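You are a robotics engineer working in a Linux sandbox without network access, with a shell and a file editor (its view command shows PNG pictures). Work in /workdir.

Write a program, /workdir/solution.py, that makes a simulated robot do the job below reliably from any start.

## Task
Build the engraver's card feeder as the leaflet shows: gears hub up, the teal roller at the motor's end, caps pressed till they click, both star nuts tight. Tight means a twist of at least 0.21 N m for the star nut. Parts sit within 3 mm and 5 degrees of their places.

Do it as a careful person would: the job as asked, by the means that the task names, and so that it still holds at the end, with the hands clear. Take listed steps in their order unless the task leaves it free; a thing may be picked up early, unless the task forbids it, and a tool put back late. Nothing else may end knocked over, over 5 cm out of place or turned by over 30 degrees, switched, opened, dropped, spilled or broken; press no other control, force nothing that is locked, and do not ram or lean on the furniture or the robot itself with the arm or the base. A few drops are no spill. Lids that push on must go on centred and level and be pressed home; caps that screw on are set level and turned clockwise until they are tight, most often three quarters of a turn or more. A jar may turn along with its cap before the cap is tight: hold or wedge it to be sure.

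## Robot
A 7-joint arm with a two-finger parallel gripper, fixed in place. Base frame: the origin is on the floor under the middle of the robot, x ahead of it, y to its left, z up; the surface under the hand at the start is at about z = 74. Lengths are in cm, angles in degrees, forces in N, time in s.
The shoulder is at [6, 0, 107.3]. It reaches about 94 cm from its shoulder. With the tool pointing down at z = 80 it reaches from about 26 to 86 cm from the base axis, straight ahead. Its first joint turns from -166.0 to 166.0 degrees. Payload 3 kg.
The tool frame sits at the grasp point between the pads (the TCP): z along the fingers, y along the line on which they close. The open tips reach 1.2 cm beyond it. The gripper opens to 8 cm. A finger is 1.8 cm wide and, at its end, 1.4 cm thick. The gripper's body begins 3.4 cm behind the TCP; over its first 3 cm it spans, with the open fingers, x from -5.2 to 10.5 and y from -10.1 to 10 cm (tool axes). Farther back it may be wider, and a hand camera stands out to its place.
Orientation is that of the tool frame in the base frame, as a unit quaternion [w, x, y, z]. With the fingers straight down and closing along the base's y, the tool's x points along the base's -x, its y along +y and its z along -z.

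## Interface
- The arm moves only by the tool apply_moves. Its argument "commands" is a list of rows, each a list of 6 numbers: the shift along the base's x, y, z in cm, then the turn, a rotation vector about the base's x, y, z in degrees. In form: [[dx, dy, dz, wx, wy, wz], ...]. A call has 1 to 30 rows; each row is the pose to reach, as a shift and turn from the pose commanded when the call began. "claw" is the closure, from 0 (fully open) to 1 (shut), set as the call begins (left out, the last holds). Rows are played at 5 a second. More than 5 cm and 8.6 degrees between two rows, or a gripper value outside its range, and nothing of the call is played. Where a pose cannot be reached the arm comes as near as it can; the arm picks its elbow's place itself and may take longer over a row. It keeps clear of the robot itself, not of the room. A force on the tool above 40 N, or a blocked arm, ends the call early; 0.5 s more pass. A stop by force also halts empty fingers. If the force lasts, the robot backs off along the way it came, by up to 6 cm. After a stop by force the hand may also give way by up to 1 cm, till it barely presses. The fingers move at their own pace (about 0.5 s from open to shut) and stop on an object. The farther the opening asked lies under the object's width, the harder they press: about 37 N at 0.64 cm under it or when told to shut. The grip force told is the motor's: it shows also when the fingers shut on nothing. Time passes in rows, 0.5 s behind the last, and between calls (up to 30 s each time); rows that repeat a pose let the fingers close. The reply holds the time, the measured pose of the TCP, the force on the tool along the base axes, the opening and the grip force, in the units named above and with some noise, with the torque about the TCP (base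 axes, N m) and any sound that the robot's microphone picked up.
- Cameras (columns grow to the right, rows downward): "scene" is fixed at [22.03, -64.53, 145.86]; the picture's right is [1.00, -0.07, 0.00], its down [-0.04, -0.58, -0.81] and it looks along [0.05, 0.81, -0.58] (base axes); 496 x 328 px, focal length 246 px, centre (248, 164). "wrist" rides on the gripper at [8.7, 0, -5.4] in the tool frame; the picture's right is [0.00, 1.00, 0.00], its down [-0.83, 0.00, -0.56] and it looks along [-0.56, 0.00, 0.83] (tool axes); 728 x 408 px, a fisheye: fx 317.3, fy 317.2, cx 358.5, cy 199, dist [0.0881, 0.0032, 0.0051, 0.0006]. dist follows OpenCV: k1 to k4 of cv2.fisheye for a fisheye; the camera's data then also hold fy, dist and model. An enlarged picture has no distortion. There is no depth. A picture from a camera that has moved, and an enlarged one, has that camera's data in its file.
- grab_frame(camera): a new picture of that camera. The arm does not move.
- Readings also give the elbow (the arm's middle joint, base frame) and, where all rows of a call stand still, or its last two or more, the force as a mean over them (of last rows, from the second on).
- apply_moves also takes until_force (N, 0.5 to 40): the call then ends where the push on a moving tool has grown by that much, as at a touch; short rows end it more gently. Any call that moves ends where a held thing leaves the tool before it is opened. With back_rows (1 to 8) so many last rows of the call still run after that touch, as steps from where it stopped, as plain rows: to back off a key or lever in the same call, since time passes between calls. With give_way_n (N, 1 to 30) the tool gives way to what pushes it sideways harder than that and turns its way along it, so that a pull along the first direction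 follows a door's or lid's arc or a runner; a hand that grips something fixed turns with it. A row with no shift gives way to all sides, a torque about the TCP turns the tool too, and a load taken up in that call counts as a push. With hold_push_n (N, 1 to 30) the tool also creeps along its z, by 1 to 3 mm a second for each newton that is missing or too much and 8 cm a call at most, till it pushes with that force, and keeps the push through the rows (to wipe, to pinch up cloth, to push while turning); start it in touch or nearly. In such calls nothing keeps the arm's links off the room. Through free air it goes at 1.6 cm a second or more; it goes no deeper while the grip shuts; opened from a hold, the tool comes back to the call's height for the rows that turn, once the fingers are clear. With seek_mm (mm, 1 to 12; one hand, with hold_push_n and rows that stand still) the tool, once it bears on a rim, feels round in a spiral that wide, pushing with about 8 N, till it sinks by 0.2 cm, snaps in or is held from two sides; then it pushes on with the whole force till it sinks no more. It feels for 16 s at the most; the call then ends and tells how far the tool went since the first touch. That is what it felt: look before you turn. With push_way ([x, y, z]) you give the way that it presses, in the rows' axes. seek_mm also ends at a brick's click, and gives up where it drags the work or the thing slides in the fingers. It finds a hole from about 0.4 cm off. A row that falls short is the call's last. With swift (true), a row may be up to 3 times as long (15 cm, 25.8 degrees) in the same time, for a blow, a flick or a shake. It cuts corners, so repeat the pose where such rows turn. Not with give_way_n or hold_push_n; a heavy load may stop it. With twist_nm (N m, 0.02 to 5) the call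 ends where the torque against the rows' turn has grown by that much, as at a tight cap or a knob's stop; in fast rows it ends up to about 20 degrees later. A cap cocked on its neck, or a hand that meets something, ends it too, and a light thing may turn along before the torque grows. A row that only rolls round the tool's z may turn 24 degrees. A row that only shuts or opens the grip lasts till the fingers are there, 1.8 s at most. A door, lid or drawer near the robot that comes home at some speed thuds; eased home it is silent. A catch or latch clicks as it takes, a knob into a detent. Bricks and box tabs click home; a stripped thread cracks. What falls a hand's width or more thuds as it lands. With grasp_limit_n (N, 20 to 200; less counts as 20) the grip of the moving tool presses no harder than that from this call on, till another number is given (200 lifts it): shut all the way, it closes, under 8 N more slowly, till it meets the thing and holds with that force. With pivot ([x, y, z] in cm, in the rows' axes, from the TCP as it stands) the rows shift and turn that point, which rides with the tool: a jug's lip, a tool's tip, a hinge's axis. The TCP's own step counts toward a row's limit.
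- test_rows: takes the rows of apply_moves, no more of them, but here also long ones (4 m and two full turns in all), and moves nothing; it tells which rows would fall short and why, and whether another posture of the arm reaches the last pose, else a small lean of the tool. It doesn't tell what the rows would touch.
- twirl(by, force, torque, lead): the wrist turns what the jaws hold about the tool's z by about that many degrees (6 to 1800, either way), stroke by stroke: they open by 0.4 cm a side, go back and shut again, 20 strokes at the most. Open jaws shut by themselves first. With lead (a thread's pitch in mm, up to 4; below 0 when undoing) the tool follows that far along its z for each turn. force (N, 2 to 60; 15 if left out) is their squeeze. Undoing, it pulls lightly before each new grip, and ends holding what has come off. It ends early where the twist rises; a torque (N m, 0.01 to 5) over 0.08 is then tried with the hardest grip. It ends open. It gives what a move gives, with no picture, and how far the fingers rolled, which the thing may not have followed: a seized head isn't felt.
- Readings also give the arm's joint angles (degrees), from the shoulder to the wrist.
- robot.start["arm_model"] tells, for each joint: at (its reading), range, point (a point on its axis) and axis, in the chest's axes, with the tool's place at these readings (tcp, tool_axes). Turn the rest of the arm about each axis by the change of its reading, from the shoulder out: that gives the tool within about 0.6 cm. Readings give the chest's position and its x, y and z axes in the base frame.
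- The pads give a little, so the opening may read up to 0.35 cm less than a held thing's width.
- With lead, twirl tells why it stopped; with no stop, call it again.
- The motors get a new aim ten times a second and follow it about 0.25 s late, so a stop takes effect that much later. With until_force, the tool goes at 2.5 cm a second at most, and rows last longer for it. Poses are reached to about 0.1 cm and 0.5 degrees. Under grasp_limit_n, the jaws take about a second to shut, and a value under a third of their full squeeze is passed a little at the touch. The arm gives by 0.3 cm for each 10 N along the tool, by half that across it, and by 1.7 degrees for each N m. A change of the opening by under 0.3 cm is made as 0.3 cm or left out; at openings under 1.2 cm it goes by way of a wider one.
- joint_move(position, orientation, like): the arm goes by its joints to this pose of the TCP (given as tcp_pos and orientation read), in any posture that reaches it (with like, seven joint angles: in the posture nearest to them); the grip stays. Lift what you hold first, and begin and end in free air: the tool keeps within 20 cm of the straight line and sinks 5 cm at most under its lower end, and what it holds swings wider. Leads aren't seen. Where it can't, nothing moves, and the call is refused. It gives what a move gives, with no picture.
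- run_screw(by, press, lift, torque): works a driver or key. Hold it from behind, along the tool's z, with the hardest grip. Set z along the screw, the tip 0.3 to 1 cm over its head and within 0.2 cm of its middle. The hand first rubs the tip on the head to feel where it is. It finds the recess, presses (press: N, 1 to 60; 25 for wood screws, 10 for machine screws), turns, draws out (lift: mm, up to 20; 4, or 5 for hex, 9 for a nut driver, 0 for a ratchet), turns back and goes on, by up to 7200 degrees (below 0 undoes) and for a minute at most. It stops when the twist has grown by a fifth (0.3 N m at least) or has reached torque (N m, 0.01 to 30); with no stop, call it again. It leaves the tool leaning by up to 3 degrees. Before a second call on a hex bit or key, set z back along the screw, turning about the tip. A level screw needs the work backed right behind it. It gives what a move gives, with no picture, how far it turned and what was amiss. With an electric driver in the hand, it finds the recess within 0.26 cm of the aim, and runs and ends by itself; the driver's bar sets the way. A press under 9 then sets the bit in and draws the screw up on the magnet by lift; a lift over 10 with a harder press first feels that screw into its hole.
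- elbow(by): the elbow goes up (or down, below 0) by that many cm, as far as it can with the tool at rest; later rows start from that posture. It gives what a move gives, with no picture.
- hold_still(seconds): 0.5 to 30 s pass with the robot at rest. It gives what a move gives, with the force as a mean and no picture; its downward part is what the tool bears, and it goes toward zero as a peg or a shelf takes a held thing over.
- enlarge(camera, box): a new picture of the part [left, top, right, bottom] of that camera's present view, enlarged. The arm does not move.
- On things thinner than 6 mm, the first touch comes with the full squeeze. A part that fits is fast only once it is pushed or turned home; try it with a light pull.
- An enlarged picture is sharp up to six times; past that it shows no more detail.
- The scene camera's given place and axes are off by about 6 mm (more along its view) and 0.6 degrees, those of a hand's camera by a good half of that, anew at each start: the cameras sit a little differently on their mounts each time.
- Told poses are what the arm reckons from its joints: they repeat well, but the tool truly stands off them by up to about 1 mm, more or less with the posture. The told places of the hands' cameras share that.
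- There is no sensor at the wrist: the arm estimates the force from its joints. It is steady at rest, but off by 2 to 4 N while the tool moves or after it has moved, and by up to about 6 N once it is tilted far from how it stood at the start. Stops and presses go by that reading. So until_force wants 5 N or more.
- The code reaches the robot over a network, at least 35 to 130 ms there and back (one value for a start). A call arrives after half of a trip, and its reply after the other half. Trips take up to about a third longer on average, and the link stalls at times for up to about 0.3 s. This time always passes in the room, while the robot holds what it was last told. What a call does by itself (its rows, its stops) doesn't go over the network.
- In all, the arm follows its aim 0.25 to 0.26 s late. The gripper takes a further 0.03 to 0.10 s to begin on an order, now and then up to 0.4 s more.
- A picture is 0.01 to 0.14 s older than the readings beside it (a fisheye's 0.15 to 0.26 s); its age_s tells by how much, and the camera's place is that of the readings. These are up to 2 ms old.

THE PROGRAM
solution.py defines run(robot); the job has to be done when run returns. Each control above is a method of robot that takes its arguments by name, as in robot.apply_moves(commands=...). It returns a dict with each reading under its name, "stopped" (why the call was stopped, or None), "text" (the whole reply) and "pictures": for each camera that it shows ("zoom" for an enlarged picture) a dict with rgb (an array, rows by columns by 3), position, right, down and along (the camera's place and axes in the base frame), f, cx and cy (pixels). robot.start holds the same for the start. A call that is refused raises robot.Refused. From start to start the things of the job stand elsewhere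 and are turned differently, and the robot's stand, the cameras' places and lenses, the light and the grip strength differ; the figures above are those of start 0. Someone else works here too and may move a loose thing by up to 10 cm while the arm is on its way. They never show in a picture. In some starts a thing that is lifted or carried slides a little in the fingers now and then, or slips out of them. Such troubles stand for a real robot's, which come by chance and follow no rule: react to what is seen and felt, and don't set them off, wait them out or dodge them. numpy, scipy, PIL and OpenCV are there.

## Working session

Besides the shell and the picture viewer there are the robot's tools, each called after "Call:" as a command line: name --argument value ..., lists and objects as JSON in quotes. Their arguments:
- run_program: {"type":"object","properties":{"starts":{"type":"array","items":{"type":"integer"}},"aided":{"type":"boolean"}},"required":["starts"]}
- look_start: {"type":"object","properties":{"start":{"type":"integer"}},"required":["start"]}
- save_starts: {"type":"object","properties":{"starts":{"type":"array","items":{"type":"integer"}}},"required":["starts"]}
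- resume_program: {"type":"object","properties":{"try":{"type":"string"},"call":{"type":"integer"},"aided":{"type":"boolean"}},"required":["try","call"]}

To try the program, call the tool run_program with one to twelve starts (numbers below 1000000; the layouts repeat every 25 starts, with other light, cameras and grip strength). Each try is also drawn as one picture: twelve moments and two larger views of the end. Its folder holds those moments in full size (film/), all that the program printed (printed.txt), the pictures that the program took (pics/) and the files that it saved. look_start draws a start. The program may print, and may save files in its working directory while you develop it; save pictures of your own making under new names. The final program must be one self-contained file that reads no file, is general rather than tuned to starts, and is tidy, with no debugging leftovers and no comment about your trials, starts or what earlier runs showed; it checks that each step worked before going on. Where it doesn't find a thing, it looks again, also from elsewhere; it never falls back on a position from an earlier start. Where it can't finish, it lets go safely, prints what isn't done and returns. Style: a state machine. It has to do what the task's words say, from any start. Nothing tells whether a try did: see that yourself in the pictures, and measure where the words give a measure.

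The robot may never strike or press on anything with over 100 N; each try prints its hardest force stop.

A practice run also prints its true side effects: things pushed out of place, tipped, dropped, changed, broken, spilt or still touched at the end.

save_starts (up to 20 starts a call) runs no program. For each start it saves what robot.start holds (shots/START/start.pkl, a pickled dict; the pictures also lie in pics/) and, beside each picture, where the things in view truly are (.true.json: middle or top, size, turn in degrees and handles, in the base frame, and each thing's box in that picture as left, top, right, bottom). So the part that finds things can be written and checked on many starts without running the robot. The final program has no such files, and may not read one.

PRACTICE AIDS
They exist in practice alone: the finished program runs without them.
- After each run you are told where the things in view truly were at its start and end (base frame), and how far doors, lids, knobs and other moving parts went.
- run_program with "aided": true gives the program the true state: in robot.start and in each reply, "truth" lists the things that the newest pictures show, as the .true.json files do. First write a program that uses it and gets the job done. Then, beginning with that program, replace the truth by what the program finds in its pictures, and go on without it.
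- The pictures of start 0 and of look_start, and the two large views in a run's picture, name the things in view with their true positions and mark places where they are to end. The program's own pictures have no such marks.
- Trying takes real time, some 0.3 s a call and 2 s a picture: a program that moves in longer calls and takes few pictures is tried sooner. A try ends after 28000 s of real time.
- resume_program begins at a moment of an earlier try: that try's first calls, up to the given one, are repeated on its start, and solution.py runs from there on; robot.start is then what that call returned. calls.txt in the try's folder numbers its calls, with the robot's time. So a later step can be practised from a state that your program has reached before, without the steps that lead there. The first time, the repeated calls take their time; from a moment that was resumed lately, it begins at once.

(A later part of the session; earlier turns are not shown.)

```bash
cd /workdir && cat src/a_geom.py src/b_vision.py
```

```text
"""Builds the engraver's card feeder in the order of its leaflet.

All seeing is done with the wrist camera: colours tell roughly where things are, and models of the
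parts fitted to the edges of enlarged pictures tell exactly. Lengths are in cm, angles in degrees.
"""
from collections import Counter
from dataclasses import dataclass, field, replace
from enum import Enum, auto
from functools import cached_property, lru_cache
from itertools import product

import cv2
import numpy as np
from scipy.optimize import least_squares
from scipy.spatial.transform import Rotation

TABLE_Z = 74.0


# ---------------------------------------------------------------- poses (4 x 4 matrices)

def pose(place=(0, 0, 0), turn=(0, 0, 0)):
    matrix = np.eye(4)
    matrix[:3, :3] = Rotation.from_rotvec(np.array(turn, float), degrees=True).as_matrix()
    matrix[:3, 3] = place
    return matrix


def upright(place, yaw=0.0):
    return pose(place, (0, 0, yaw))


def shifted(matrix, shift):
    return pose(shift) @ matrix


def raised(matrix, height):
    return shifted(matrix, (0, 0, height))


def inverse(matrix):
    return np.linalg.inv(matrix)


def mapped(matrix, points):
    return np.asarray(points, float) @ matrix[:3, :3].T + matrix[:3, 3]


def place_of(matrix):
    return matrix[:3, 3].copy()


def turn_of(matrix):
    return Rotation.from_matrix(matrix[:3, :3]).as_rotvec(degrees=True)


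def yaw_of(matrix):
    return np.degrees(np.arctan2(matrix[1, 0], matrix[0, 0]))


def lean_of(matrix):
    return np.degrees(np.arccos(np.clip(matrix[2, 2], -1, 1)))


def apart(first, second):
    """Distance between the origins of two poses, seen from above."""
    return np.linalg.norm(first[:2, 3] - second[:2, 3])


def wrapped(angle, period=360.0):
    return (angle + period / 2) % period - period / 2


def unit(vectors):
    return vectors / (np.linalg.norm(vectors, axis=-1, keepdims=True) + 1e-12)


# ---------------------------------------------------------------- solids and their edges

def slab_span(origin, rays, low, high):
    rays = np.where(np.abs(rays) < 1e-9, 1e-9, rays)
    first, second = (low - origin) / rays, (high - origin) / rays
    return np.minimum(first, second), np.maximum(first, second)


@dataclass(frozen=True)
class Box:
    low: tuple
    high: tuple

    def span(self, origin, rays):
        """Where rays enter and leave the solid, in multiples of their length."""
        enter, leave = slab_span(origin, rays, np.array(self.low), np.array(self.high))
        return enter.max(1), leave.min(1)

    def skin(self):
        ticks = [np.linspace(a, b, int(np.ceil((b - a) / 0.6)) + 1) for a, b in zip(self.low, self.high)]
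        points = np.stack(np.meshgrid(*ticks), -1).reshape(-1, 3)
        return points[((points == self.low) | (points == self.high)).any(1)]


@dataclass(frozen=True)
class Cylinder:
    radius: float
    bottom: float
    top: float
    x: float = 0.0
    y: float = 0.0

    def span(self, origin, rays):
        offset = origin[:2] - (self.x, self.y)
        square = (rays[:, :2] ** 2).sum(1) + 1e-12
        middle = -(rays[:, :2] @ offset) / square
        half = np.sqrt(np.maximum(middle ** 2 - (offset @ offset - self.radius ** 2) / square, 0))
        enter, leave = slab_span(origin[2], rays[:, 2], self.bottom, self.top)
        return np.maximum(enter, middle - half), np.minimum(leave, middle + half)

    def skin(self):
        heights = np.linspace(self.bottom, self.top, int(np.ceil((self.top - self.bottom) / 0.6)) + 1)
        count = int(6 + 10 * self.radius)
        return np.concatenate([ring(self.radius, z, self.x, self.y, count)[0] for z in heights])

    def sides(self, eye):
        """The two straight edges of the outline as it is seen from the eye."""
        away = eye[:2] - (self.x, self.y)
        spread = np.arccos(min(1.0, self.radius / (np.linalg.norm(away) + 1e-9)))
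        edges = []
        for angle in np.arctan2(away[1], away[0]) + np.array([-spread, spread]):
            x, y = self.x + self.radius * np.cos(angle), self.y + self.radius * np.sin(angle)
            edges.append(line((x, y, self.bottom), (x, y, self.top), 0.25))
        return edges


def ring(radius, z, x=0.0, y=0.0, count=36):
    """Points on a level circle and the tangents there."""
    angle = np.arange(count) * 2 * np.pi / count
    return (np.c_[x + radius * np.cos(angle), y + radius * np.sin(angle), np.full(count, z)],
            np.c_[-np.sin(angle), np.cos(angle), np.zeros(count)])


def line(start, end, spacing=0.4):
    start, way = np.array(start, float), np.subtract(end, start)
    count = max(2, int(np.linalg.norm(way) / spacing))
    return start + np.outer((np.arange(count) + 0.5) / count, way), np.tile(unit(way), (count, 1))


def outline(corners, z, spacing=0.4):
    return [line((*a, z), (*b, z), spacing) for a, b in zip(corners, np.roll(corners, -1, 0))]


def rectangle(half_x, half_y, z):
    return outline([(-half_x, -half_y), (half_x, -half_y), (half_x, half_y), (-half_x, half_y)], z)


def hidden(eye, points, solids):
    """Which of the points lie behind one of the solids."""
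    rays = points - eye
    length = np.linalg.norm(rays, axis=1)
    behind = np.zeros(len(points), bool)
    for solid in solids:
        enter, leave = solid.span(eye, rays)
        behind |= (np.minimum(leave, 1) - np.maximum(enter, 0)) * length > 0.05
    return behind


@dataclass(eq=False)
class Shape:
    """A kind of thing. Its origin is the middle of its underside; a loose part's bore runs along z."""
    name: str
    colour: str
    height: float
    width: float                 # between the jaws
    solids: list
    creases: list                # edges that are the same from wherever they are seen
    rounds: list = field(default_factory=list)
    grip_z: float = 0.0          # height of the finger tips over the underside when it is gripped
    period: float = 0.0          # turn about z after which it looks the same; 0 if it is round
    reversible: bool = True      # either end may be up
    teeth: list = field(default_factory=list)    # edges that are smooth only in a coarse picture

    def edges(self, eye):
        pieces = self.creases + [side for cylinder in self.rounds for side in cylinder.sides(eye)]
        return np.concatenate([p[0] for p in pieces]), np.concatenate([p[1] for p in pieces])

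    @cached_property
    def skin(self):
        return np.concatenate([solid.skin() for solid in self.solids])


@dataclass(eq=False)
class Thing:
    shape: Shape
    pose: np.ndarray
    score: float = 1.0

    def skin(self):
        return mapped(self.pose, self.shape.skin)

    def middle(self):
        return mapped(self.pose, (0, 0, self.shape.height / 2))

    def tipped(self):
        return lean_of(self.pose) > 45


# ---------------------------------------------------------------- the kit

def gear(name, colour, radius):
    solids = [Cylinder(radius, 0, 0.9), Cylinder(0.7, 0.9, 1.3)]
    creases = [ring(0.343, 1.3), ring(0.7, 1.3, count=48), ring(0.7, 0.9, count=24), ring(0.343, 0)]
    teeth = [ring(radius + 0.03, z, count=48) for z in (0, 0.9)]
    return Shape(name, colour, 1.3, 2 * radius, solids, creases, grip_z=0.25, reversible=False, teeth=teeth)


def roller(name, colour, radius, core):
    tyre = Cylinder(radius, 0.1, 2.1)
    creases = [ring(r, z) for r, z in ((0.343, 0), (core, 0), (radius, 0.1), (radius, 2.1), (core, 2.2), (0.343, 2.2))]
    return Shape(name, colour, 2.2, 2 * radius, [tyre, Cylinder(core, 0, 2.2)], creases, [tyre], 0.8)


def star_nut():
    profile = ((-22, 1.32), (-8, 1.59), (0, 1.604), (8, 1.59), (22, 1.32), (30, 1.305))
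    corners = [(r * np.cos(np.radians(lobe + a)), r * np.sin(np.radians(lobe + a)))
               for lobe in range(0, 360, 60) for a, r in profile]
    creases = outline(corners, 1.5) + [ring(0.433, 1.5)]
    return Shape("star nut", "dark", 1.5, 3.0, [Cylinder(1.55, 0, 1.5)], creases, grip_z=0.55, period=60)


def plate(name, colour, half_width, height, holes, period):
    creases = rectangle(10.195, half_width, height) + [ring(r, height, x, y, 20) for x, y, r in holes]
    solid = Box((-10.2, -half_width, 0), (10.2, half_width, height))
    return Shape(name, colour, height, 2 * half_width, [solid], creases, grip_z=-0.25, period=period)


BACK_ROW, FRONT_ROW = -0.68, -3.28
SHAFTS, IDLER_PINS, POSTS = (-5.6, 0.0, 5.6), (-2.8, 2.8), (-9.0, 9.0)    # the motor's end comes first
BACK_TOP, FRONT_TOP, IDLER_TOP, POST_TOP = 6.95, 6.57, 2.7, 8.05
MOTOR = Box((-7.6, 2.7, 1.2), (-4.1, 6.2, 4.55))


def chassis_shape():
    pins = [Cylinder(0.3, 1.2, top, x, y) for xs, y, top in
            ((SHAFTS, BACK_ROW, BACK_TOP), (SHAFTS, FRONT_ROW, FRONT_TOP), (IDLER_PINS, BACK_ROW, IDLER_TOP)) for x in xs]
    pins += [Cylinder(0.397, 2.8, POST_TOP, x, BACK_ROW) for x in POSTS]
    collars = [Cylinder(0.945, 1.2, 2.8, x, BACK_ROW) for x in POSTS]
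    solids = [Box((-10.9, -6.16, 0), (10.9, 6.16, 1.2)), MOTOR, Box((-6.6, 1.3, 1.2), (-5.2, 2.7, 2.3))]
    creases = rectangle(10.93, 6.19, 1.23) + [ring(p.radius - 0.105, p.top, p.x, p.y, 10) for p in pins]
    rounds = [Cylinder(p.radius, p.bottom + 0.3, p.top - 0.2, p.x, p.y) for p in pins]
    return Shape("chassis", "pale", POST_TOP, 12.5, solids + pins + collars, creases, rounds, period=360)


CHASSIS = chassis_shape()
DRIVE_GEAR = gear("drive gear", "pale", 1.55)
IDLER_GEAR = gear("idler gear", "green", 1.15)
DRIVE_ROLLER = roller("drive roller", "dark", 1.45, 1.07)
RED_ROLLER = roller("red roller", "red", 1.0, 0.62)
TEAL_ROLLER = roller("teal roller", "teal", 1.0, 0.62)
SLEEVE = Shape("spacer sleeve", "metal", 2.4, 1.6, [Cylinder(0.8, 0, 2.4)],
               [ring(r, z) for r in (0.453, 0.8) for z in (0, 2.4)], [Cylinder(0.8, 0, 2.4)], 1.0)
CAP = Shape("cap", "yellow", 1.4, 1.4, [Cylinder(0.7, 0, 1.2)],
            [ring(0.7, 0, count=48), ring(0.7, 1.2, count=48), ring(0.33, 0)], [Cylinder(0.7, 0, 1.2)], 0.35, reversible=False)
STAR_NUT = star_nut()
DECK = plate("deck", "navy", 2.74, 0.6, [(x, y, 0.385) for x in SHAFTS for y in (1.3, -1.3)]
             + [(x, 1.3, 0.48) for x in POSTS], 360)
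BAR = plate("bearing bar", "orange", 1.1, 0.8, [(x, 0, 0.365) for x in SHAFTS] + [(x, 0, 0.46) for x in POSTS], 180)
SMALL_PARTS = (DRIVE_GEAR, IDLER_GEAR, DRIVE_ROLLER, RED_ROLLER, TEAL_ROLLER, SLEEVE, CAP, STAR_NUT)
PLATES = (DECK, BAR)
REST = Shape("rest", "pale", 1.4, 12.6, [Box((x - 0.6, -4.7, 0), (x + 0.6, 10.7, 1.4)) for x in (-5.7, 5.7)], [])
LEAFLET = Shape("leaflet", "pale", 0.1, 42.0, [Box((0, -21, -0.1), (30, 21, 0))],
                outline([(0, -21), (29.7, -21), (29.7, 21), (0, 21)], 0, 0.6), period=360)
LEAFLET_STANCE = pose((0.3, 0, 0.42), (0, -60, 0))    # against a level frame on the table under its lower edge


@dataclass(eq=False)
class Job:
    """One part and its seat, in the frame of the chassis."""
    shape: Shape
    x: float
    y: float
    z: float
    pin_top: float

    def __str__(self):
        where = "at the motor's end" if self.x < 0 else "at the far end" if self.x > 0 else "in the middle"
        return self.shape.name if self.shape in PLATES else f"{self.shape.name} {where}"


def leaflet_jobs():
    def row(shape, xs, y, z, pin_top):
        return [Job(shape, x, y, z, pin_top) for x in xs]

    return (row(DRIVE_GEAR, SHAFTS, BACK_ROW, 1.3, BACK_TOP)
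            + row(IDLER_GEAR, IDLER_PINS, BACK_ROW, 1.3, IDLER_TOP)
            + row(DECK, [0], (BACK_ROW + FRONT_ROW) / 2, 2.86, POST_TOP)
            + row(DRIVE_ROLLER, SHAFTS, BACK_ROW, 3.46, BACK_TOP)
            + row(SLEEVE, POSTS, BACK_ROW, 3.46, POST_TOP)
            + row(TEAL_ROLLER, SHAFTS[:1], FRONT_ROW, 3.46, FRONT_TOP)
            + row(RED_ROLLER, SHAFTS[1:], FRONT_ROW, 3.46, FRONT_TOP)
            + row(CAP, SHAFTS, FRONT_ROW, 5.76, FRONT_TOP)
            + row(BAR, [0], BACK_ROW, 5.87, POST_TOP)
            + row(STAR_NUT, POSTS, BACK_ROW, 6.69, POST_TOP))


# ---------------------------------------------------------------- pictures and model fitting

def camera_pose(picture):
    axes = np.array([picture["right"], picture["down"], picture["along"]], float).T
    return pose(picture["position"], Rotation.from_matrix(axes).as_rotvec(degrees=True))


class View:
    """An enlarged wrist picture, where it was taken from, and the things known to stand in the way."""

    def __init__(self, picture, mount_error=np.eye(4), screens=()):
        self.picture, self.rgb = picture, np.ascontiguousarray(picture["rgb"])
        self.smooth = cv2.GaussianBlur(self.rgb.astype(np.float32), (0, 0), 0.9)
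        self.focal, self.centre = picture["f"], np.array([picture["cx"], picture["cy"]])
        self.told = camera_pose(picture)
        self.pose = self.told @ mount_error
        self.screens = list(screens)

    def coarse(self, point, scale):
        """The same view with at most so many pixels per cm at the point."""
        shrink = min(1.0, scale / self.scale(point))
        cx, cy = (self.centre + 0.5) * shrink - 0.5
        picture = dict(self.picture, f=self.focal * shrink, cx=cx, cy=cy,
                       rgb=cv2.resize(self.rgb, None, fx=shrink, fy=shrink, interpolation=cv2.INTER_AREA))
        return View(picture, inverse(self.told) @ self.pose, self.screens)

    def pixels(self, points):
        local = mapped(inverse(self.pose), points)
        return self.centre + self.focal * local[..., :2] / np.maximum(local[..., 2:], 0.1)

    def inside(self, pixels, margin=4):
        return ((pixels > margin) & (pixels < np.array(self.rgb.shape[1::-1]) - 1 - margin)).all(-1)

    def sees(self, points):
        seen = self.inside(self.pixels(points))
        for thing in self.screens:
            back = inverse(thing.pose)
            seen &= ~hidden(mapped(back, place_of(self.pose)), mapped(back, points), thing.shape.solids)
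        return seen

    def scale(self, point):
        """Pixels per cm at this point."""
        return self.focal / max(1.0, mapped(inverse(self.pose), point)[2])

    def colours(self, points):
        pixels = self.pixels(points)
        column, row = np.round(pixels[self.inside(pixels)]).astype(int).T
        return self.smooth[row, column]

    def area(self):
        """The middle and the half width of the part of the table that is in view."""
        size = np.array(self.rgb.shape[1::-1])
        ray = self.pose[:3, :3] @ np.r_[(size / 2 - self.centre) / self.focal, 1]
        depth = (TABLE_Z - self.pose[2, 3]) / ray[2]
        return place_of(self.pose) + 1.3 * depth * ray, 0.75 * depth * size.max() / self.focal

    def edges(self, shape, at):
        """The edge points that would show if the shape stood there, with tangents, in its own frame."""
        eye = mapped(inverse(at), place_of(self.pose))
        points, tangents = shape.edges(eye)
        seen = ~hidden(eye, points, shape.solids) & self.sees(mapped(at, points))
        return points[seen], tangents[seen]

    def normals(self, at, points, tangents):
        pixels = self.pixels(mapped(at, points))
        along = unit(self.pixels(mapped(at, points + 0.01 * tangents)) - pixels)
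< truncated lines 370-455 >
...chassis stand still and level in all the views."""
    seen = [inverse(view.pose) @ thing.pose for view, thing in zip(views, fits)]

    def misfit(values):
        mount, chassis = pose(values[:3], values[3:6]), fits[0].pose @ pose(values[6:9], values[9:])
        errors = [inverse(chassis) @ view.told @ mount @ local for view, local in zip(views, seen)]
        return np.concatenate([np.r_[place_of(e) / 0.03, turn_of(e) / 0.07] for e in errors]
                              + [values[:6] / 0.35, np.degrees(chassis[:2, 2]) / 0.1, [(chassis[2, 3] - TABLE_Z) / 0.1]])

    values = least_squares(misfit, np.zeros(12), loss="soft_l1", f_scale=2.0).x
    return pose(values[:3], values[3:6]), fits[0].pose @ pose(values[6:9], values[9:])


# ---------------------------------------------------------------- finding things by their colours

# from hue, to hue, least saturation
HUES = {"red": (345, 369, 0.3), "orange": (9, 27, 0.38), "yellow": (37, 60, 0.27), "green": (85, 154, 0.25),
        "teal": (154, 193, 0.33), "navy": (205, 250, 0.44)}
TABLE_RGB = np.array([118.0, 134.0, 158.0])


def colour_masks(rgb, table):
    """Which pixels have each of the kit's colours, once the light is evened out by the table's colour in it."""
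    gain = ((rgb + 2.0) / (table + 2.0)).astype(np.float32)
    hue, saturation, _ = cv2.split(cv2.cvtColor(gain * TABLE_RGB.astype(np.float32), cv2.COLOR_RGB2HSV))
    masks = {name: ((hue - low) % 360 < high - low) & (saturation > least) & (gain.max(-1) > 0.25)
             for name, (low, high, least) in HUES.items()}
    plain = ~np.any(list(masks.values()), 0)
    bluish = gain[..., 2] > 0.85 * gain[..., 0]
    masks["table"] = plain & bluish & (gain[..., 1] > 0.4)
    masks["dark"] = plain & (gain[..., 1] < 0.6)
    masks["pale"] = plain & ~bluish & ~masks["dark"]
    masks["metal"] = plain
    masks["any"] = np.abs(np.log(gain)).max(-1) > 0.18
    return masks


class TopView:
    """Pictures redrawn as a plan of the level plane at height z."""

    def __init__(self, views, middle, half, cell, z):
        self.cell, self.z = cell, z
        self.origin = np.array(middle[:2], float) - half
        ticks = np.arange(0, 2 * half, cell)
        points = np.stack(np.broadcast_arrays(self.origin[0] + ticks, self.origin[1] + ticks[:, None], z), -1)
        self.rgb = np.zeros(points.shape, np.uint8)
        nearest = np.full(points.shape[:2], np.inf)
        for view in views:
            coarse = points[::4, ::4]
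            seen = view.sees(coarse.reshape(-1, 3)).reshape(coarse.shape[:2]).astype(np.uint8)
            seen = cv2.resize(seen, None, fx=4, fy=4, interpolation=cv2.INTER_NEAREST)[:len(ticks), :len(ticks)]
            pixels = view.pixels(points).astype(np.float32)
            off_centre = np.where(seen, np.abs(pixels[..., 0] - view.centre[0]), 1e6)
            better = off_centre < nearest
            image = cv2.GaussianBlur(view.rgb, (0, 0), max(0.6, 0.6 * cell * view.scale((*middle[:2], z))))
            self.rgb[better] = cv2.remap(image, pixels, None, cv2.INTER_LINEAR, borderMode=cv2.BORDER_REPLICATE)[better]
            nearest[better] = off_centre[better]
        self.seen = nearest < 1e6

    @cached_property
    def ground(self):
        """The plan without its small things."""
        small = cv2.resize(self.rgb, None, fx=self.cell / 0.8, fy=self.cell / 0.8, interpolation=cv2.INTER_AREA)
        return cv2.resize(cv2.medianBlur(small, 11), self.rgb.shape[1::-1])

    def masks(self, table):
        return {name: mask & self.seen for name, mask in colour_masks(self.rgb, table).items()}

    def place(self, row, column):
        return np.r_[self.origin + self.cell * np.array([column, row]), self.z]

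    def share(self, mask, inner, outer):
        """How much of a ring around each cell the mask covers."""
        ticks = np.arange(-int(outer / self.cell), int(outer / self.cell) + 1) * self.cell
        distance = np.hypot(ticks, ticks[:, None])
        kernel = ((distance >= inner) & (distance <= outer)).astype(np.float32)
        return cv2.filter2D(mask.astype(np.float32), -1, kernel / kernel.sum())

    def patches(self, mask, radius):
        """The middle cells of the mask's patches of about this radius."""
        merit = self.share(mask, 0, radius + 0.2) - self.share(mask, radius + 0.8, radius + 1.6)
        merit = cv2.GaussianBlur(merit, (0, 0), 0.3 / self.cell)
        return (merit == cv2.dilate(merit, np.ones((int(2 / self.cell) | 1,) * 2))) & (merit > 0.17)

    def match(self, pattern, yaws):
        """Where a pattern of weighted fields (mask, rectangles, weight) fits best, and how well (up to 1)."""
        reach = max(np.hypot(max(abs(r[0]), abs(r[1])), max(abs(r[2]), abs(r[3]))) for _, rs, _ in pattern for r in rs)
        ticks = np.arange(-int(reach / self.cell), int(reach / self.cell) + 1) * self.cell
        offsets = np.stack(np.broadcast_arrays(ticks, ticks[:, None], 0.0), -1)
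        best = -np.inf, None
        for yaw in yaws:
            x, y, _ = np.moveaxis(mapped(upright((0, 0, 0), -yaw), offsets), -1, 0)
            merit = 0
            for mask, rectangles, weight in pattern:
                kernel = np.any([(x >= x0) & (x <= x1) & (y >= y0) & (y <= y1) for x0, x1, y0, y1 in rectangles], 0)
                merit = merit + cv2.filter2D(mask.astype(np.float32), -1, (weight * kernel / kernel.sum()).astype(np.float32),
                                             borderType=cv2.BORDER_CONSTANT)
            peak = np.unravel_index(merit.argmax(), merit.shape)
            if merit[peak] > best[0]:
                best = merit[peak], upright(self.place(*peak), yaw)
        return best[1], best[0] / sum(max(weight, 0) for _, _, weight in pattern)

    def match_finely(self, pattern, first_yaw, last_yaw):
        rough, _ = self.match(pattern, np.arange(first_yaw, last_yaw, 6))
        return self.match(pattern, yaw_of(rough) + np.arange(-4, 5, 1))


def border(half_x, half_y, gap, width):
    x0, y0, x1, y1 = half_x + gap, half_y + gap, half_x + gap + width, half_y + gap + width
    return [(-x1, -x0, -y1, y1), (x0, x1, -y1, y1), (-x1, x1, -y1, -y0), (-x1, x1, y0, y1)]


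def spot_chassis(view):
    """The place in the view that looks most like the outline of the chassis with its dark motor."""
    plan = TopView([view], *view.area(), 0.4, TABLE_Z + 1.2)
    shade = np.log(plan.rgb.astype(np.float32) + 10)
    step = cv2.morphologyEx(shade, cv2.MORPH_GRADIENT, np.ones((3, 3))).max(-1)
    edges = np.clip(step / 0.09 - 0.3, 0, 1) * plan.seen
    dark = plan.rgb[..., 1] < 0.5 * cv2.dilate(plan.ground[..., 1], np.ones((15, 15)))
    motor = (MOTOR.low[0], MOTOR.high[0], MOTOR.low[1], MOTOR.high[1])
    pattern = [(edges, border(11, 6.2, -0.25, 0.5), 1.0), (edges, border(11, 6.2, 1.6, 1.0), -0.5),
               (edges, [(-1, 8, 3.5, 5)], -0.2), (dark & plan.seen, [motor], 0.3)]
    at, merit = plan.match_finely(pattern, 0, 360)
    return Thing(CHASSIS, raised(at, TABLE_Z - plan.z), merit)


def find_chassis(views):
    """The chassis and the colour of the table around it, or None."""
    for spot, view in sorted(((spot_chassis(view), view) for view in views), key=lambda pair: -pair[0].score):
        for turn in (0, 180):
            fit = fit_flat(view, CHASSIS, spot.pose @ upright((0, 0, 0), turn), (1, 1, 0.5, 0.5, 0.5, 5))
            if fit.score > 0.6:
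                around = np.concatenate([points for points, _ in rectangle(16, 11, 0)])
                return fit, np.median(view.colours(mapped(fit.pose, around)), 0)
    return None


def spot_leaflet(views, table, middle):
    """Roughly where the leaflet stands: near this place, facing the robot."""
    plan = TopView(views, middle, 45, 0.5, TABLE_Z + 0.7)
    bare = plan.masks(table)["table"]
    pattern = [(plan.seen & ~bare, [(0, 2.5, -21, 21)], 1.0), (bare, [(-2.5, -0.2, -21, 21)], 1.0),
               (bare, [(-1, 2.5, -26, -23)], 0.5), (bare, [(-1, 2.5, 23, 26)], 0.5)]
    at, merit = plan.match_finely(pattern, azimuth_of(middle) - 40, azimuth_of(middle) + 41)
    return Thing(LEAFLET, raised(at, TABLE_Z - plan.z) @ LEAFLET_STANCE, merit)


def fit_leaflet(view, near):
    foot = near @ inverse(LEAFLET_STANCE)
    starts = [foot @ upright((0, aside, 0), turn) @ LEAFLET_STANCE for aside in (0, -6, 6) for turn in (0, -1, 1, -2, 2)]
    return view.search(LEAFLET, starts, LEVEL, 3.3, 0.3, (0.3, 1, 0.3, 1, 1, 1), tries=6)


def spot_plate(plan, table, shape):
    mask, half = plan.masks(table)[shape.colour], shape.width / 2
    if mask.sum() * plan.cell ** 2 < 8 * shape.width:
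        return None
    pattern = [(mask, [(-10.2, 10.2, -half, half)], 1.0), (mask, border(10.2, half, 0.2, 1.2), -1.0)]
    at, merit = plan.match_finely(pattern, 0, 180)
    return Thing(shape, raised(at, -shape.height), merit) if merit > 0.5 else None


def fit_flat(view, shape, near, spread):
    """Fits a large thing that lies level within about 1.5 cm and 4 degrees of a pose."""
    starts = [near @ upright((0, 0, 0), turn) for turn in np.arange(-4, 4.1, 0.8)]
    return view.search(shape, starts, LEVEL, 1.6, 0.16, spread, tries=6)


def find_plate(views, table, shape, middle, half):
    """The deck or the bar, on its rest or on the table, whichever way round it lies."""
    found = []
    for height in (REST.height, 0.0):
        spot = spot_plate(TopView(views, middle, half, 0.4, TABLE_Z + height + shape.height), table, shape)
        if spot:
            view = max(views, key=lambda v: v.sees(spot.skin()).mean() * v.scale(spot.middle()) ** 0.1)
            found += [fit_flat(view, shape, spot.pose @ upright((0, 0, 0), turn), (1, 1, 0.1, 0.3, 0.3, 5))
                      for turn in range(0, 360, 540 - shape.period)]
    return max((thing for thing in found if thing.score > 0.7), key=lambda thing: thing.score, default=None)


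def colour_share(view, table, thing):
    """How much of the side of the thing that faces the camera has the colour it should have."""
    body = thing.shape.solids[0]
    points = np.concatenate([ring(0.85 * body.radius, z)[0] for z in (body.bottom, body.top)])
    colours = view.colours(mapped(thing.pose, points))
    return float(np.mean(colour_masks(colours[None], table)[thing.shape.colour])) if len(colours) else 0.0


def fit_standing(view, shape, place):
    """Fits a small part that stands upright on the table near this place."""
    starts = [upright((*place[:2], TABLE_Z), yaw) for yaw in np.arange(0, shape.period or 1, 10)]
    return view.search(shape, starts, LEVEL, 1.0, 0.14, (1, 1, 0.07, 0.1, 0.1, 10 if shape.period else 0.01), tries=1)


def fit_tipped(view, shape, place):
    """Fits a small part that lies on its side or on its head near this place."""
    model = replace(shape, creases=shape.creases + shape.teeth, rounds=shape.rounds or shape.solids[:1])
    view = view.coarse(place, 15 if shape.teeth else 30)
    about_middle = pose((0, 0, -shape.height / 2))
    lying = [upright((*place[:2], TABLE_Z + shape.width / 2), yaw) @ pose(turn=(0, 90, 0)) @ upright((0, 0, 0), spin) @ about_middle
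             for yaw in range(0, 360, 10) for spin in np.arange(0, shape.period or 1, 20)]
    fits = [view.search(model, lying, LEVEL, 1.2, 0.15, (0.1, 0.3, 1, 8, 2, 10 if shape.period else 0.01), tries=4)]
    if not shape.reversible:
        inverted = pose((*place[:2], TABLE_Z + shape.height), (0, 180, 0))
        fits.append(view.search(model, [inverted], LEVEL, 1.0, 0.14, (1, 1, 0.1, 0.5, 0.5, 0.01), tries=1))
    return replace(max(fits, key=lambda thing: thing.score), shape=shape)


def find_small_parts(view, table, middle, half, maybe_tipped=None):
    plan = TopView([view], middle, half, 0.15, TABLE_Z + 1.2)
    masks = plan.masks(plan.ground)
    on_table = plan.share(plan.masks(table)["table"], 2.0, 4.0) > 0.3
    found = []
    for shape in sorted(SMALL_PARTS, key=lambda shape: shape.colour == "metal"):
        mask = masks["any" if shape.colour == "metal" else shape.colour]
        for row, column in np.argwhere(plan.patches(mask, shape.width / 2) & on_table):
            spot = plan.place(row, column)
            if any(apart(pose(spot), thing.pose) < 1.5 and thing.score > 0.9 for thing in found):
                continue
            fits = [fit_standing(view, shape, spot)]
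            if shape is maybe_tipped and (fits[0].score < 0.85 or shape is CAP):
                fits.append(fit_tipped(view, shape, spot))
            for thing in fits:
                thing.score *= min(1.0, colour_share(view, plan.ground[row, column], thing) / 0.6)
                if thing.score > 0.72 and view.sees(thing.skin()).mean() > 0.5:
                    found.append(thing)
    return distinct(found)


def bare_spots(views, table):
    """Places within easy reach where the table is bare."""
    plan = TopView(views, SHOULDER, 76, 1.0, TABLE_Z)
    bare = cv2.erode(plan.masks(table)["table"].astype(np.uint8), cv2.getStructuringElement(cv2.MORPH_ELLIPSE, (11, 11)))
    spots = [plan.place(*(3 * cell)) for cell in np.argwhere(bare[::3, ::3])]
    return [spot for spot in spots if 44 < radius_of(spot) < 64]


def distinct(things):
    """The best seen of the things that share a place."""
    kept = []
    for thing in sorted(things, key=lambda thing: -thing.score):
        if all(np.linalg.norm((thing.middle() - other.middle())[:2]) > 1.4 for other in kept):
            kept.append(thing)
    return kept


def fit_on_pin(view, shape, seat, highest):
    """Fits a part that may sit anywhere on its pin, from its seat up to so far above it."""
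    spread = (0.05, 0.05, 0.3, 8 if shape is DECK else 2, 2, 1 if shape in PLATES else 10 if shape.period else 0.01)
    turns = ([(droop, 0, 0) for droop in (0, 4, 8, 12)] if shape is DECK else
             [(0, 0, yaw) for yaw in range(0, 60, 10)] if shape is STAR_NUT else [(0, 0, 0)])
    pivot = pose((0, 1.3 if shape is DECK else 0, 0))
    best = Thing(shape, seat, 0.0)
    for lift in np.arange(0, highest, 0.25):
        fits = [view.fit(shape, raised(seat, lift) @ pivot @ pose(turn=turn) @ inverse(pivot), spread, 0.15) for turn in turns]
        fits = [fit for fit in fits if apart(fit.pose, seat) < 0.3]
        best = max([best] + fits, key=lambda thing: thing.score)
        if best.score > 0.75:
            break
    return best


def fit_held(view, shape, expected):
    """Fits the part between the jaws, where it may have slid or swung. Its y axis is the one they close along."""
    spread = (0.5, 0.04, 0.5, 0.3, 5, 0.5 if shape in PLATES else 8 if shape.period else 0.01)
    best = view.fit(shape, expected, spread, 0.12)
    if best.score < 0.8:
        middle = pose((0, 0, shape.height / 2))
        starts = [expected @ middle @ pose(turn=(0, swing, 0)) @ inverse(middle) for swing in range(-30, 31, 5)]
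        slid = view.search(shape, starts, expected[:3, [0, 2]].T, 1.0, 0.08, spread, tries=5)
        best = max(best, slid, key=lambda thing: thing.score)
    return best
```

```bash
cd /workdir && sed -n 64,156p src/b_vision.py
```

```text
    def normals(self, at, points, tangents):
        pixels = self.pixels(mapped(at, points))
        along = unit(self.pixels(mapped(at, points + 0.01 * tangents)) - pixels)
        return pixels, np.stack([-along[..., 1], along[..., 0]], -1)

    def find_edges(self, pixels, normals, reach):
        """How far along each normal the most likely edge lies, and how distinct it is (0 to 1)."""
        steps = np.arange(-reach - 1, reach + 1.01, 0.5)
        along = np.c_[normals[:, 1], -normals[:, 0]]
        profile = 0
        for aside in (-1.5, 0, 1.5):
            spots = ((pixels + aside * along)[:, None] + steps[:, None] * normals[:, None]).astype(np.float32)
            profile = profile + cv2.remap(self.smooth, spots, None, cv2.INTER_CUBIC, borderMode=cv2.BORDER_REPLICATE) / 3
        slope = np.linalg.norm(profile[:, 2:] - profile[:, :-2], axis=2)
        before, here, after, steps = slope[:, :-2], slope[:, 1:-1], slope[:, 2:], steps[2:-2]
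        merit = np.sqrt(here) * (here > before) * (here >= after) * np.exp(-(steps / reach) ** 2)
        best = np.arange(len(pixels)), merit.argmax(1)
        bend = np.minimum(before[best] - 2 * here[best] + after[best], -1e-6)
        offset = steps[best[1]] + np.clip(0.25 * (before[best] - after[best]) / bend, -0.5, 0.5)
        return offset, np.clip((here[best] - 1.5) / 4, 0, 1) * (merit[best] > 0)

    @lru_cache(maxsize=4)
    def slopes(self, sigma):
        image = cv2.GaussianBlur(self.smooth, (0, 0), sigma)
        return [cv2.Sobel(image, -1, *order) * (sigma / 8) for order in ((1, 0), (0, 1))]

    def best_shift(self, shape, at, shifts, blur):
        """Which of the shifts (base axes) lays the shape's edges best on those of the picture blurred by so many cm.

        Gives the merit and the shifted pose.
        """
        points, tangents = self.edges(shape, at)
        normals = self.normals(at, points, tangents)[1]
        right, down = self.slopes(max(1.0, round(2 * blur * self.scale(place_of(at))) / 2))
        pixels = self.pixels(mapped(at, points) + shifts[:, None])
        column, row = np.moveaxis(np.clip(np.round(pixels), 0, np.array(self.rgb.shape[1::-1]) - 1).astype(int), -1, 0)
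        across = np.linalg.norm(right[row, column] * normals[:, :1] + down[row, column] * normals[:, 1:], axis=-1)
        merits = (np.sqrt(across) * self.inside(pixels)).sum(1) / max(len(points), 30)
        return merits.max(), shifted(at, shifts[merits.argmax()])

    def search(self, shape, starts, plane, span, step, spread, tries=3):
        """The best fit from any of the starts, each shifted by up to span within the plane of two axes."""
        ranked = [self.best_shift(shape, at, grid(span, step) @ plane, 0.6 * step) for at in starts]
        best = Thing(shape, starts[0], 0.0)
        for _, at in sorted(ranked, key=lambda pair: -pair[0])[:tries]:
            at = self.best_shift(shape, at, grid(step, step / 3) @ plane, 0.2 * step)[1]
            best = max(best, self.fit(shape, at, spread, 0.6 * step), key=lambda thing: thing.score)
            if best.score > 0.85:
                break
        return best

    def fit(self, shape, start, spread, reach=0.2):
        """Moves the shape from start onto the picture's edges, which are sought within reach (cm).

        spread tells how far it may shift along and turn about its own axes. The score of the
        result is the share of its edges that were found in their places.
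        """
        at, score = start, 0.0
        stiffness = np.diag(1 / np.array(spread, float) ** 2)
        widest = max(3.0, reach * self.scale(place_of(start)))
        for window in list(np.geomspace(widest, 3, 5)) + [3, 3]:
            points, tangents = self.edges(shape, at)
            if len(points) < 20:
                return Thing(shape, start, 0.0)
            pixels, normals = self.normals(at, points, tangents)
            offset, weight = self.find_edges(pixels, normals, window)
            score = float(np.mean(weight * (np.abs(offset) < 1.2)))
            nudges = [at @ pose(step[:3], step[3:]) for step in 0.01 * np.eye(6)]
            effect = np.array([((self.pixels(mapped(n, points)) - pixels) * normals).sum(1) / 0.01 for n in nudges])
            so_far = inverse(start) @ at
            pull = stiffness @ np.r_[place_of(so_far), turn_of(so_far)]
            step = np.zeros(6)
            for _ in range(8):
                trust = weight / (1 + ((offset - step @ effect) / max(0.4, window / 4)) ** 2)
                step = np.linalg.solve((effect * trust) @ effect.T + stiffness, (effect * trust) @ offset - pull)
            at = at @ pose(step[:3], step[3:])
        return Thing(shape, at, score)


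LEVEL = np.eye(3)[:2]


def grid(span, step):
    ticks = np.arange(-round(span / step), round(span / step) + 1) * step
    return np.stack(np.meshgrid(ticks, ticks), -1).reshape(-1, 2)


def solve_mount_error(views, fits):
    """The camera's error on its mount that makes the chassis stand still and level in all the views."""
    seen = [inverse(view.pose) @ thing.pose for view, thing in zip(views, fits)]

    def misfit(values):
        mount, chassis = pose(values[:3], values[3:6]), fits[0].pose @ pose(values[6:9], values[9:])
```

```bash
cd /workdir && cat src/c_arm.py
```

```text
# ---------------------------------------------------------------- the hand and the room it needs

SHOULDER = np.array([6.0, 0.0, 107.3])
ARM_LENGTH = 70.9                # from the shoulder to the wrist, not quite stretched
WRIST_BACK, WRIST_ASIDE = 21.04, 8.8     # from the TCP
TIP = 1.2                        # finger tips beyond the TCP
PAD = 0.45                       # from the tips to where the pads bear on a part
FULL_OPENING = 8.0
RELEASE_GAP = 0.6                # by which the jaws open to let go among the pins
TWISTS = (-125.0, 215.0)         # that the last joint allows
JIGGLE = [side * way for way in ring(0.2, 0, count=8)[0][:4] for side in (1, 1, 0, -1, -1)] + [np.zeros(3)]


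def hand(place, heading, pitch=0.0, roll=0.0):
    """A tool pose with the fingers down. At heading 0 the camera is on the -x side; a positive pitch lifts it."""
    return upright(place, heading) @ pose(turn=(roll, 0, 0)) @ pose(turn=(0, 180 + pitch, 0))


def heading_of(tool):
    return np.degrees(np.arctan2(-tool[0, 1], tool[1, 1]))


def azimuth_of(place):
    return np.degrees(np.arctan2(place[1] - SHOULDER[1], place[0] - SHOULDER[0]))


def radius_of(place):
    return np.linalg.norm(place[:2] - SHOULDER[:2])


def polar(radius, azimuth, z):
    return np.r_[SHOULDER[:2] + radius * np.array([np.cos(np.radians(azimuth)), np.sin(np.radians(azimuth))]), z]


def twist_of(tool):
    """How far the hand is turned about its axis from where the camera is on the shoulder's side."""
    x, y, _ = (SHOULDER - place_of(tool)) @ tool[:3, :3]
    return wrapped(np.degrees(np.arctan2(y, x)) - np.mean(TWISTS)) + np.mean(TWISTS)


def overstretch(tool):
    """By how much the wrist would be too far from the shoulder."""
    x, y, z = (SHOULDER - place_of(tool)) @ tool[:3, :3]
    return max(0.0, np.hypot(np.hypot(x, y) - WRIST_ASIDE, z + WRIST_BACK) - ARM_LENGTH)


def reachable(tool):
    return not overstretch(tool) and radius_of(place_of(tool)) > 27 and TWISTS[0] <= twist_of(tool) <= TWISTS[1]


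def drawn_in(tool):
    """The pose, moved toward the robot if it is too far out."""
    return shifted(tool, 1.05 * overstretch(tool) * unit((SHOULDER - place_of(tool)) * (1, 1, 0)))


@lru_cache(maxsize=None)
def fingers(opening):
    inner = opening / 2
    layers = ((0.93, 1.4, -0.9, TIP), (1.0, 2.0, -1.7, -0.9), (1.07, 2.65, -3.4, -1.7))
    boxes = [Box((-half, low, top), (half, low + thick, bottom))
             for half, thick, top, bottom in layers for low in (inner, -inner - thick)]
    return Shape("fingers", "dark", 0, opening, boxes, [])


HAND_BODY = [Box((-2.2, -10.2, -6), (2.2, 10.2, -3.4)), Box((-3.2, -10.2, -13), (3.2, 10.2, -6)),
             Box((-5.2, -1.7, -13), (-2, 1.7, -4.3)), Box((2, -2.6, -13), (10.6, 2.6, -4.7)),
             Box((-6, -6, -26), (6, 6, -13))]


def lift_needed(tool, solids, points, beside, below=0.2):
    """How far the tool must rise for boxes that ride with it to clear the points by these margins."""
    local, margin = mapped(inverse(tool), points), np.array([beside, beside, below])
    lift = 0.0
    for box in solids:
        high_enough = local[points[:, 2] > lowest(tool, [box]) - beside - below]
        enter, leave = slab_span(high_enough, -tool[2, :3], box.low - margin, box.high + margin)
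        enter, leave = enter.max(1), leave.min(1)
        lift = leave[enter < leave].max(initial=lift)
    return lift


def lowest(tool, solids):
    """The height of the lowest corner of boxes that ride with the tool."""
    up = tool[2, :3]
    return tool[2, 3] + min(np.minimum(up * box.low, up * box.high).sum() for box in solids)


def step_to(start, end):
    """The shift and the turn from one pose to another, as a row."""
    return np.r_[place_of(end) - place_of(start), turn_of(end @ inverse(start))]


def stepped(start, step):
    return pose(place_of(start) + step[:3], step[3:]) @ shifted(start, -place_of(start))


def between(start, end, share):
    """A pose on the way from start to end, which leads round the robot and within the wrist's range."""
    ends = np.array([(radius_of(place_of(p)), azimuth_of(place_of(p)), p[2, 3], twist_of(p)) for p in (start, end)])
    radius, azimuth, z, twist = ends[0] + share * (ends[1] - ends[0])
    along = unit((1 - share) * start[:3, 2] + share * end[:3, 2])
    lean = np.degrees(np.arccos(np.clip(-along[2], -1, 1))) * unit(np.cross(along, (0, 0, 1)))
    tool = pose(polar(radius, azimuth, z), lean) @ hand((0, 0, 0), 0)
    return tool @ pose(turn=(0, 0, twist_of(tool) - twist))


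def in_steps(corners, step, turn_step=7.5):
    """Poses along the corners, without the first, evenly spaced by at most the two steps."""
    legs = [step_to(a, b) for a, b in zip(corners, corners[1:])]
    marks = np.cumsum([0] + [max(np.linalg.norm(leg[:3]) / step, np.linalg.norm(leg[3:]) / turn_step, 1e-6) for leg in legs])
    spots = np.interp(np.linspace(0, marks[-1], int(np.ceil(marks[-1])) + 1)[1:-1], marks, np.arange(len(marks)))
    return [stepped(corners[int(spot)], spot % 1 * legs[int(spot)]) for spot in spots] + [corners[-1]]


class Arm:
    """The robot's controls, in terms of tool poses."""

    def __init__(self, robot):
        self.robot = robot
        self.sounds = []
        self.note(robot.start)
        self.aim = self.tool                    # the commanded pose, from which rows are counted
        self.lens = robot.start["pictures"]["wrist"]
        self.mount = inverse(self.tool) @ camera_pose(self.lens)
        self.mount_error = np.eye(4)

    def note(self, reply):
        if reply.get("heard"):
            self.sounds.append(reply["heard"])
        w, x, y, z = reply["orientation"]
        self.tool = pose(reply["tcp_pos"], Rotation.from_quat([x, y, z, w]).as_rotvec(degrees=True))
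        self.opening = reply["width"]
        self.reply = reply
        self.steady = False

    def follow(self, path, **options):
        """Plays the poses as rows. Tells whether the tool got to the last one."""
        for first in range(0, len(path), 22):
            chunk = path[first:first + 22]
            self.note(self.robot.apply_moves(commands=[step_to(self.aim, p).tolist() for p in chunk], **options))
            left = step_to(self.tool, chunk[-1])
            if self.reply["stopped"] or np.linalg.norm(left[:3]) > 1.5 or np.linalg.norm(left[3:]) > 3:
                self.aim = self.tool
                return False
            under_load = np.linalg.norm(self.reply["contact_force"]) > 5
            trust = 0.0 if under_load else 0.4 if np.linalg.norm(left[:3]) < 0.35 else 1.0
            self.aim = stepped(chunk[-1], -trust * left)
        return True

    def move(self, target, step=3.0, **options):
        return self.follow(in_steps([self.aim, target], step), **options)

    def lower(self, target, step):
        """Goes gently down to the target, and jiggles where something catches. Tells whether it got there."""
        for attempt in range(3):
            if attempt:
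                level = raised(target, self.tool[2, 3] - target[2, 3] - 0.2)
                self.follow([shifted(level, offset) for offset in JIGGLE], until_force=18)
            if self.move(target, step, until_force=8) or self.tool[2, 3] - target[2, 3] < 0.2:
                return True
        return False

    def jaws(self, opening, **options):
        self.follow([self.aim], claw=float(np.clip(1 - opening / FULL_OPENING, 0, 1)), **options)

    def screw_down(self, angle, lead):
        """Turns what is between the jaws by this angle or till the twist rises, and leaves them open."""
        while angle > 30:
            self.note(self.robot.twirl(by=float(min(angle, 1080)), force=20, torque=0.2, lead=lead))
            self.aim = self.tool
            angle = 0 if self.reply["stopped"] else angle - max(self.reply.get("fingers rolled", 0), 90)

    def unwind(self):
        """Turns the last joint away from its limits."""
        angle = self.reply["joint angles"][-1]
        self.move(self.aim @ pose(turn=(0, 0, np.clip(angle, -150, 60) - angle)))

    def aimed(self, point, distance, heading, pitch=0.0):
        """The tool pose that puts the point in the middle of the camera's view, at this distance."""
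        tool = hand((0, 0, 0), heading, pitch)
        return shifted(tool, point - mapped(tool @ self.mount, (0, 0, distance)))

    def look(self, points, screens=()):
        """An enlarged picture that just takes in the points."""
        if not self.steady:
            self.note(self.robot.hold_still(seconds=0.5))
            self.steady = True
        local = mapped(inverse(self.tool @ self.mount), points)
        flat = np.clip(local[:, :2] / np.maximum(local[:, 2:], 1.0), (-0.8, -0.75), (0.8, 0.75))
        middle, half = (flat.min(0) + flat.max(0)) / 2, max(0.55 * np.ptp(flat, axis=0).max(), 0.17)
        lens = self.lens
        matrix = np.array([[lens["f"], 0, lens["cx"]], [0, lens["fy"], lens["cy"]], [0, 0, 1]], float)
        ends = cv2.fisheye.distortPoints(np.array([[middle - (half, 0), middle + (half, 0)]]), matrix, np.array(lens["dist"], float))[0]
        row = np.clip(ends[:, 1].mean(), 10, lens["rgb"].shape[0] - 11)
        reply = self.robot.enlarge(camera="wrist", box=[int(ends[0, 0]), int(row - 8), int(ends[1, 0]), int(row + 8)])
        own = Thing(fingers(round(self.opening, 1)), self.tool)
        return View(reply["pictures"]["zoom"], self.mount_error, [own, *screens])


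# ---------------------------------------------------------------- what is on the bench, and ways past it

@dataclass(eq=False)
class Hold:
    """A part between the jaws, and its pose in the tool's frame."""
    shape: Shape
    local: np.ndarray

    def solids(self):
        corners = mapped(self.local, self.shape.skin)
        return [Box(tuple(corners.min(0)), tuple(corners.max(0)))]

    def tool_for(self, at):
        return at @ inverse(self.local)

    def swing(self):
        """The pitch of the hand at which the part is upright."""
        swing = np.degrees(np.arctan2(self.local[0, 2], -self.local[2, 2]))
        return wrapped(swing - 15, 180 if self.shape.reversible else 360) + 15

    def square(self):
        """Whether the part sits straight enough to be fitted without a new grip."""
        return -30 < self.swing() < 40 and lean_of(self.local) > 135 and abs(self.local[1, 2]) < 0.1


def hold_in(tool, thing):
    """How the thing sits once the jaws have closed on it and drawn it to their middle."""
    local = inverse(tool) @ thing.pose
    spin = np.degrees(np.arctan2(-local[1, 0], local[1, 1]))
    local = local @ upright((0, 0, 0), wrapped(spin, 180) if thing.shape in PLATES else spin)
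    local[1, 3] = 0
    return Hold(thing.shape, local)


def awkwardness(tool):
    """Grows as the last joint nears its limits."""
    return ((twist_of(tool) - 40) / 200) ** 2 + max(0.0, abs(twist_of(tool) - 45) - 135) / 20


class Bench:
    def __init__(self):
        self.chassis = self.leaflet = self.rest = None
        self.table = None        # its colour in this light
        self.loose = []          # things that lie on the table
        self.fitted = []         # jobs whose parts sit on the chassis
        self.bare = []           # places where a part can be set down

    def seat(self, job):
        return self.chassis.pose @ pose((job.x, job.y, job.z))

    def on_chassis(self):
        return [Thing(job.shape, self.seat(job)) for job in self.fitted]

    def fixtures(self):
        return [thing for thing in (self.chassis, self.leaflet) if thing]

    def obstacles(self, but=None):
        things = self.fixtures() + ([self.rest] if self.rest else []) + self.on_chassis() + self.loose
        return np.concatenate([np.zeros((0, 3))] + [thing.skin() for thing in things if thing is not but])

    def route(self, start, end, solids, low):
        """Corners of a way from start to end that passes over whatever stands between."""
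        points = self.obstacles()
        turn = max(abs(twist_of(end) - twist_of(start)), np.linalg.norm(step_to(start, end)[3:]))
        length = np.linalg.norm(place_of(end) - place_of(start)) / 1.5 + turn / 7
        way = [between(start, end, share) for share in np.linspace(0, 1, int(length) + 2)]
        if low:
            way = [raised(p, min(start[2, 3], end[2, 3]) - p[2, 3]) for p in way]
        way[1:-1] = map(drawn_in, way[1:-1])
        lifts = np.array([max(lift_needed(p, solids, nearby(points, p), 1.2, 0.55), TABLE_Z + 1 - lowest(p, solids)) for p in way])
        lifts[[0, -1]] = np.maximum(lifts[[0, -1]], (start[2, 3] - way[0][2, 3], end[2, 3] - way[-1][2, 3]))
        steps = np.abs(np.arange(len(way))[:, None] - np.arange(len(way)))
        lifts = (lifts - 1.5 * np.maximum(steps - 1, 0)).max(1)
        return [start] + [raised(p, lift) for p, lift in zip(way, lifts)] + [end]

    def grasps(self, thing):
        """Tool poses in which the jaws can take the thing where it lies, the best first.

        A tipped part is best taken with the hand pitched so that it can then be turned upright.
        """
        shape, tipped = thing.shape, thing.tipped()
        points = nearby(self.obstacles(thing), thing.pose, 28)
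        solids = fingers(gap_for(shape)).solids + HAND_BODY
        lying = 45 < lean_of(thing.pose) < 135
        first_heading = np.degrees(np.arctan2(thing.pose[1, 2], thing.pose[0, 2])) if lying else yaw_of(thing.pose)
        grip_z = (shape.solids[0].bottom + shape.solids[0].top) / 2 if tipped else shape.grip_z + PAD
        offsets = (2.8, -2.8, 7.9, -7.9) if shape in PLATES else (0.0,)
        pitches = (-28, -21, -14, -7, 0, 14, 28, 45) if tipped else (0, -7, 7, -14, 14, -21, 21, -28, 28, 36, 42, 48, 54)
        top = mapped(thing.pose, shape.solids[0].skin())[:, 2].max()
        options = []
        for roll, pitch in product((0, 10, -10, 20, -20), pitches):
            on_pad = 0.0 if tipped or shape in PLATES else -0.6 * np.sin(np.radians(pitch))
            tips = [(on_pad, side * shape.width / 2, TIP) for side in (-1, 1)]
            spacing = 180 if lying or shape in PLATES else 60 if shape is STAR_NUT and not pitch else 10
            for heading, offset in product(first_heading + np.arange(0, 360, spacing), offsets):
                tool = hand(mapped(thing.pose, (offset, 0, grip_z)), heading, pitch, roll) @ pose((-on_pad, 0, PAD - TIP))
                tool = raised(tool, max(0.0, TABLE_Z + 0.2 - lowest(tool, solids[:2])))
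                if reachable(tool) and lowest(tool, HAND_BODY) > TABLE_Z + 0.6 and mapped(tool, tips)[:, 2].max() < top - 0.3:
                    room = next((m for m in (1.2, 0.8, 0.5, 0.25, 0.05) if not lift_needed(tool, solids, points, m)), 0)
                    swing = hold_in(tool, thing).swing()
                    cost = abs(swing - 15 * tipped) / (3 if tipped else 7) + abs(offset) / 3 + abs(roll) / 2
                    options += [(cost + awkwardness(tool) - 2 * room, tool)] if room else []
            if len(options) > 12:
                break
        return [tool for _, tool in sorted(options, key=lambda option: option[0])]

    def best_grasp(self, job, thing):
        """If possible one from which the part can go straight onto its pin. None if it cannot be taken."""
        grasps = self.grasps(thing)
        direct = (tool for tool in grasps[:8] if self.placing(job, hold_in(tool, thing)) is not None)
        return next(direct, grasps[0] if grasps else None)

    def placing(self, job, hold, heading=None):
        """The best pose for the held part on its pin, as near to its seat as the hand allows, or None.

        If the hand's heading is given, a pose that keeps it is preferred.
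        """
        if not hold.square() or job.shape is STAR_NUT and abs(hold.swing()) > 2.5:
            return None
        seat = self.seat(job)
        points = nearby(self.obstacles(), seat)
        solids = fingers(round(job.shape.width + RELEASE_GAP, 1)).solids + HAND_BODY
        highest = 0.0 if job.shape in (CAP, STAR_NUT) else job.pin_top - job.z - 0.45
        if job.shape in PLATES:
            highest = min(highest, BACK_TOP - job.z - 0.8)
        options = []
        for turn in range(0, 360, job.shape.period if job.shape in PLATES else 5):
            at = seat @ upright((0, 0, 0), turn)
            tool = hold.tool_for(at)
            if reachable(tool) and reachable(raised(tool, 8)):
                cost = awkwardness(tool) + 0.3 * (heading is not None and abs(wrapped(heading_of(tool) - heading)) > 12)
                for room in (0.6, 0.4, 0.25, 0.12):
                    lift = lift_needed(tool, solids, points, room)
                    options += [(cost + 0.3 * lift + 0.25 / room, raised(at, lift))] if lift <= highest else []
        return min(options, key=lambda option: option[0])[1] if options else None

    def over(self, point, opening, heading):
        """An upright tool pose with the finger tips at the point, with room around it and near this heading."""
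        points = nearby(self.obstacles(), pose(point))
        solids = fingers(opening).solids + HAND_BODY

        def cost(tool):
            turn = abs(wrapped(heading_of(tool) - heading))
            return 20 * lift_needed(tool, solids, points, 0.5, 0.0) + 3 * awkwardness(tool) + turn / 200

        return min((hand(point + (0, 0, TIP), heading + turn) for turn in range(0, 360, 10)), key=cost)

    def parking(self, hold, near):
        """A tool pose that sets the held part down on bare table, or None.

        The part is stood upright if the hand can be pitched so far, and else laid on its side.
        """
        solids = fingers(gap_for(hold.shape)).solids + HAND_BODY

        def fall(pitch):
            tool = hand((0, 0, 0), 0, pitch)
            return max(0.0, mapped(tool @ hold.local, hold.shape.skin)[:, 2].min() - lowest(tool, solids) + 0.15)

        def cost(pitch):
            tilt = abs(hold.swing() - pitch)
            return min(tilt / 25, 1.5 + abs(tilt - 90) / 10) + 2 * fall(pitch)

        pitch = min(range(-30, 62), key=cost)
        points = self.obstacles()
        for room, spot in product((6.0, 2.0), sorted(self.bare, key=lambda spot: np.linalg.norm(spot - near))):
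            for twist in (90, -70, 45, -35, 0):
                tool = hand((0, 0, 0), azimuth_of(spot) + twist, pitch)
                part = Thing(hold.shape, tool @ hold.local)
                tool = shifted(tool, spot - (*part.middle()[:2], part.skin()[:, 2].min() - fall(pitch) - 0.05))
                around = nearby(points, tool, 35)
                if not lift_needed(tool, hold.solids(), around, room, room) and not lift_needed(tool, solids, around, 2.0, 2.0):
                    return tool
        return None


def nearby(points, at, reach=22.0):
    return points[np.linalg.norm(points[:, :2] - at[:2, 3], axis=1) < reach]


def gap_for(shape):
    """The opening with which the jaws come down round a part."""
    return round(min(shape.width + 1.4, FULL_OPENING), 1)
```

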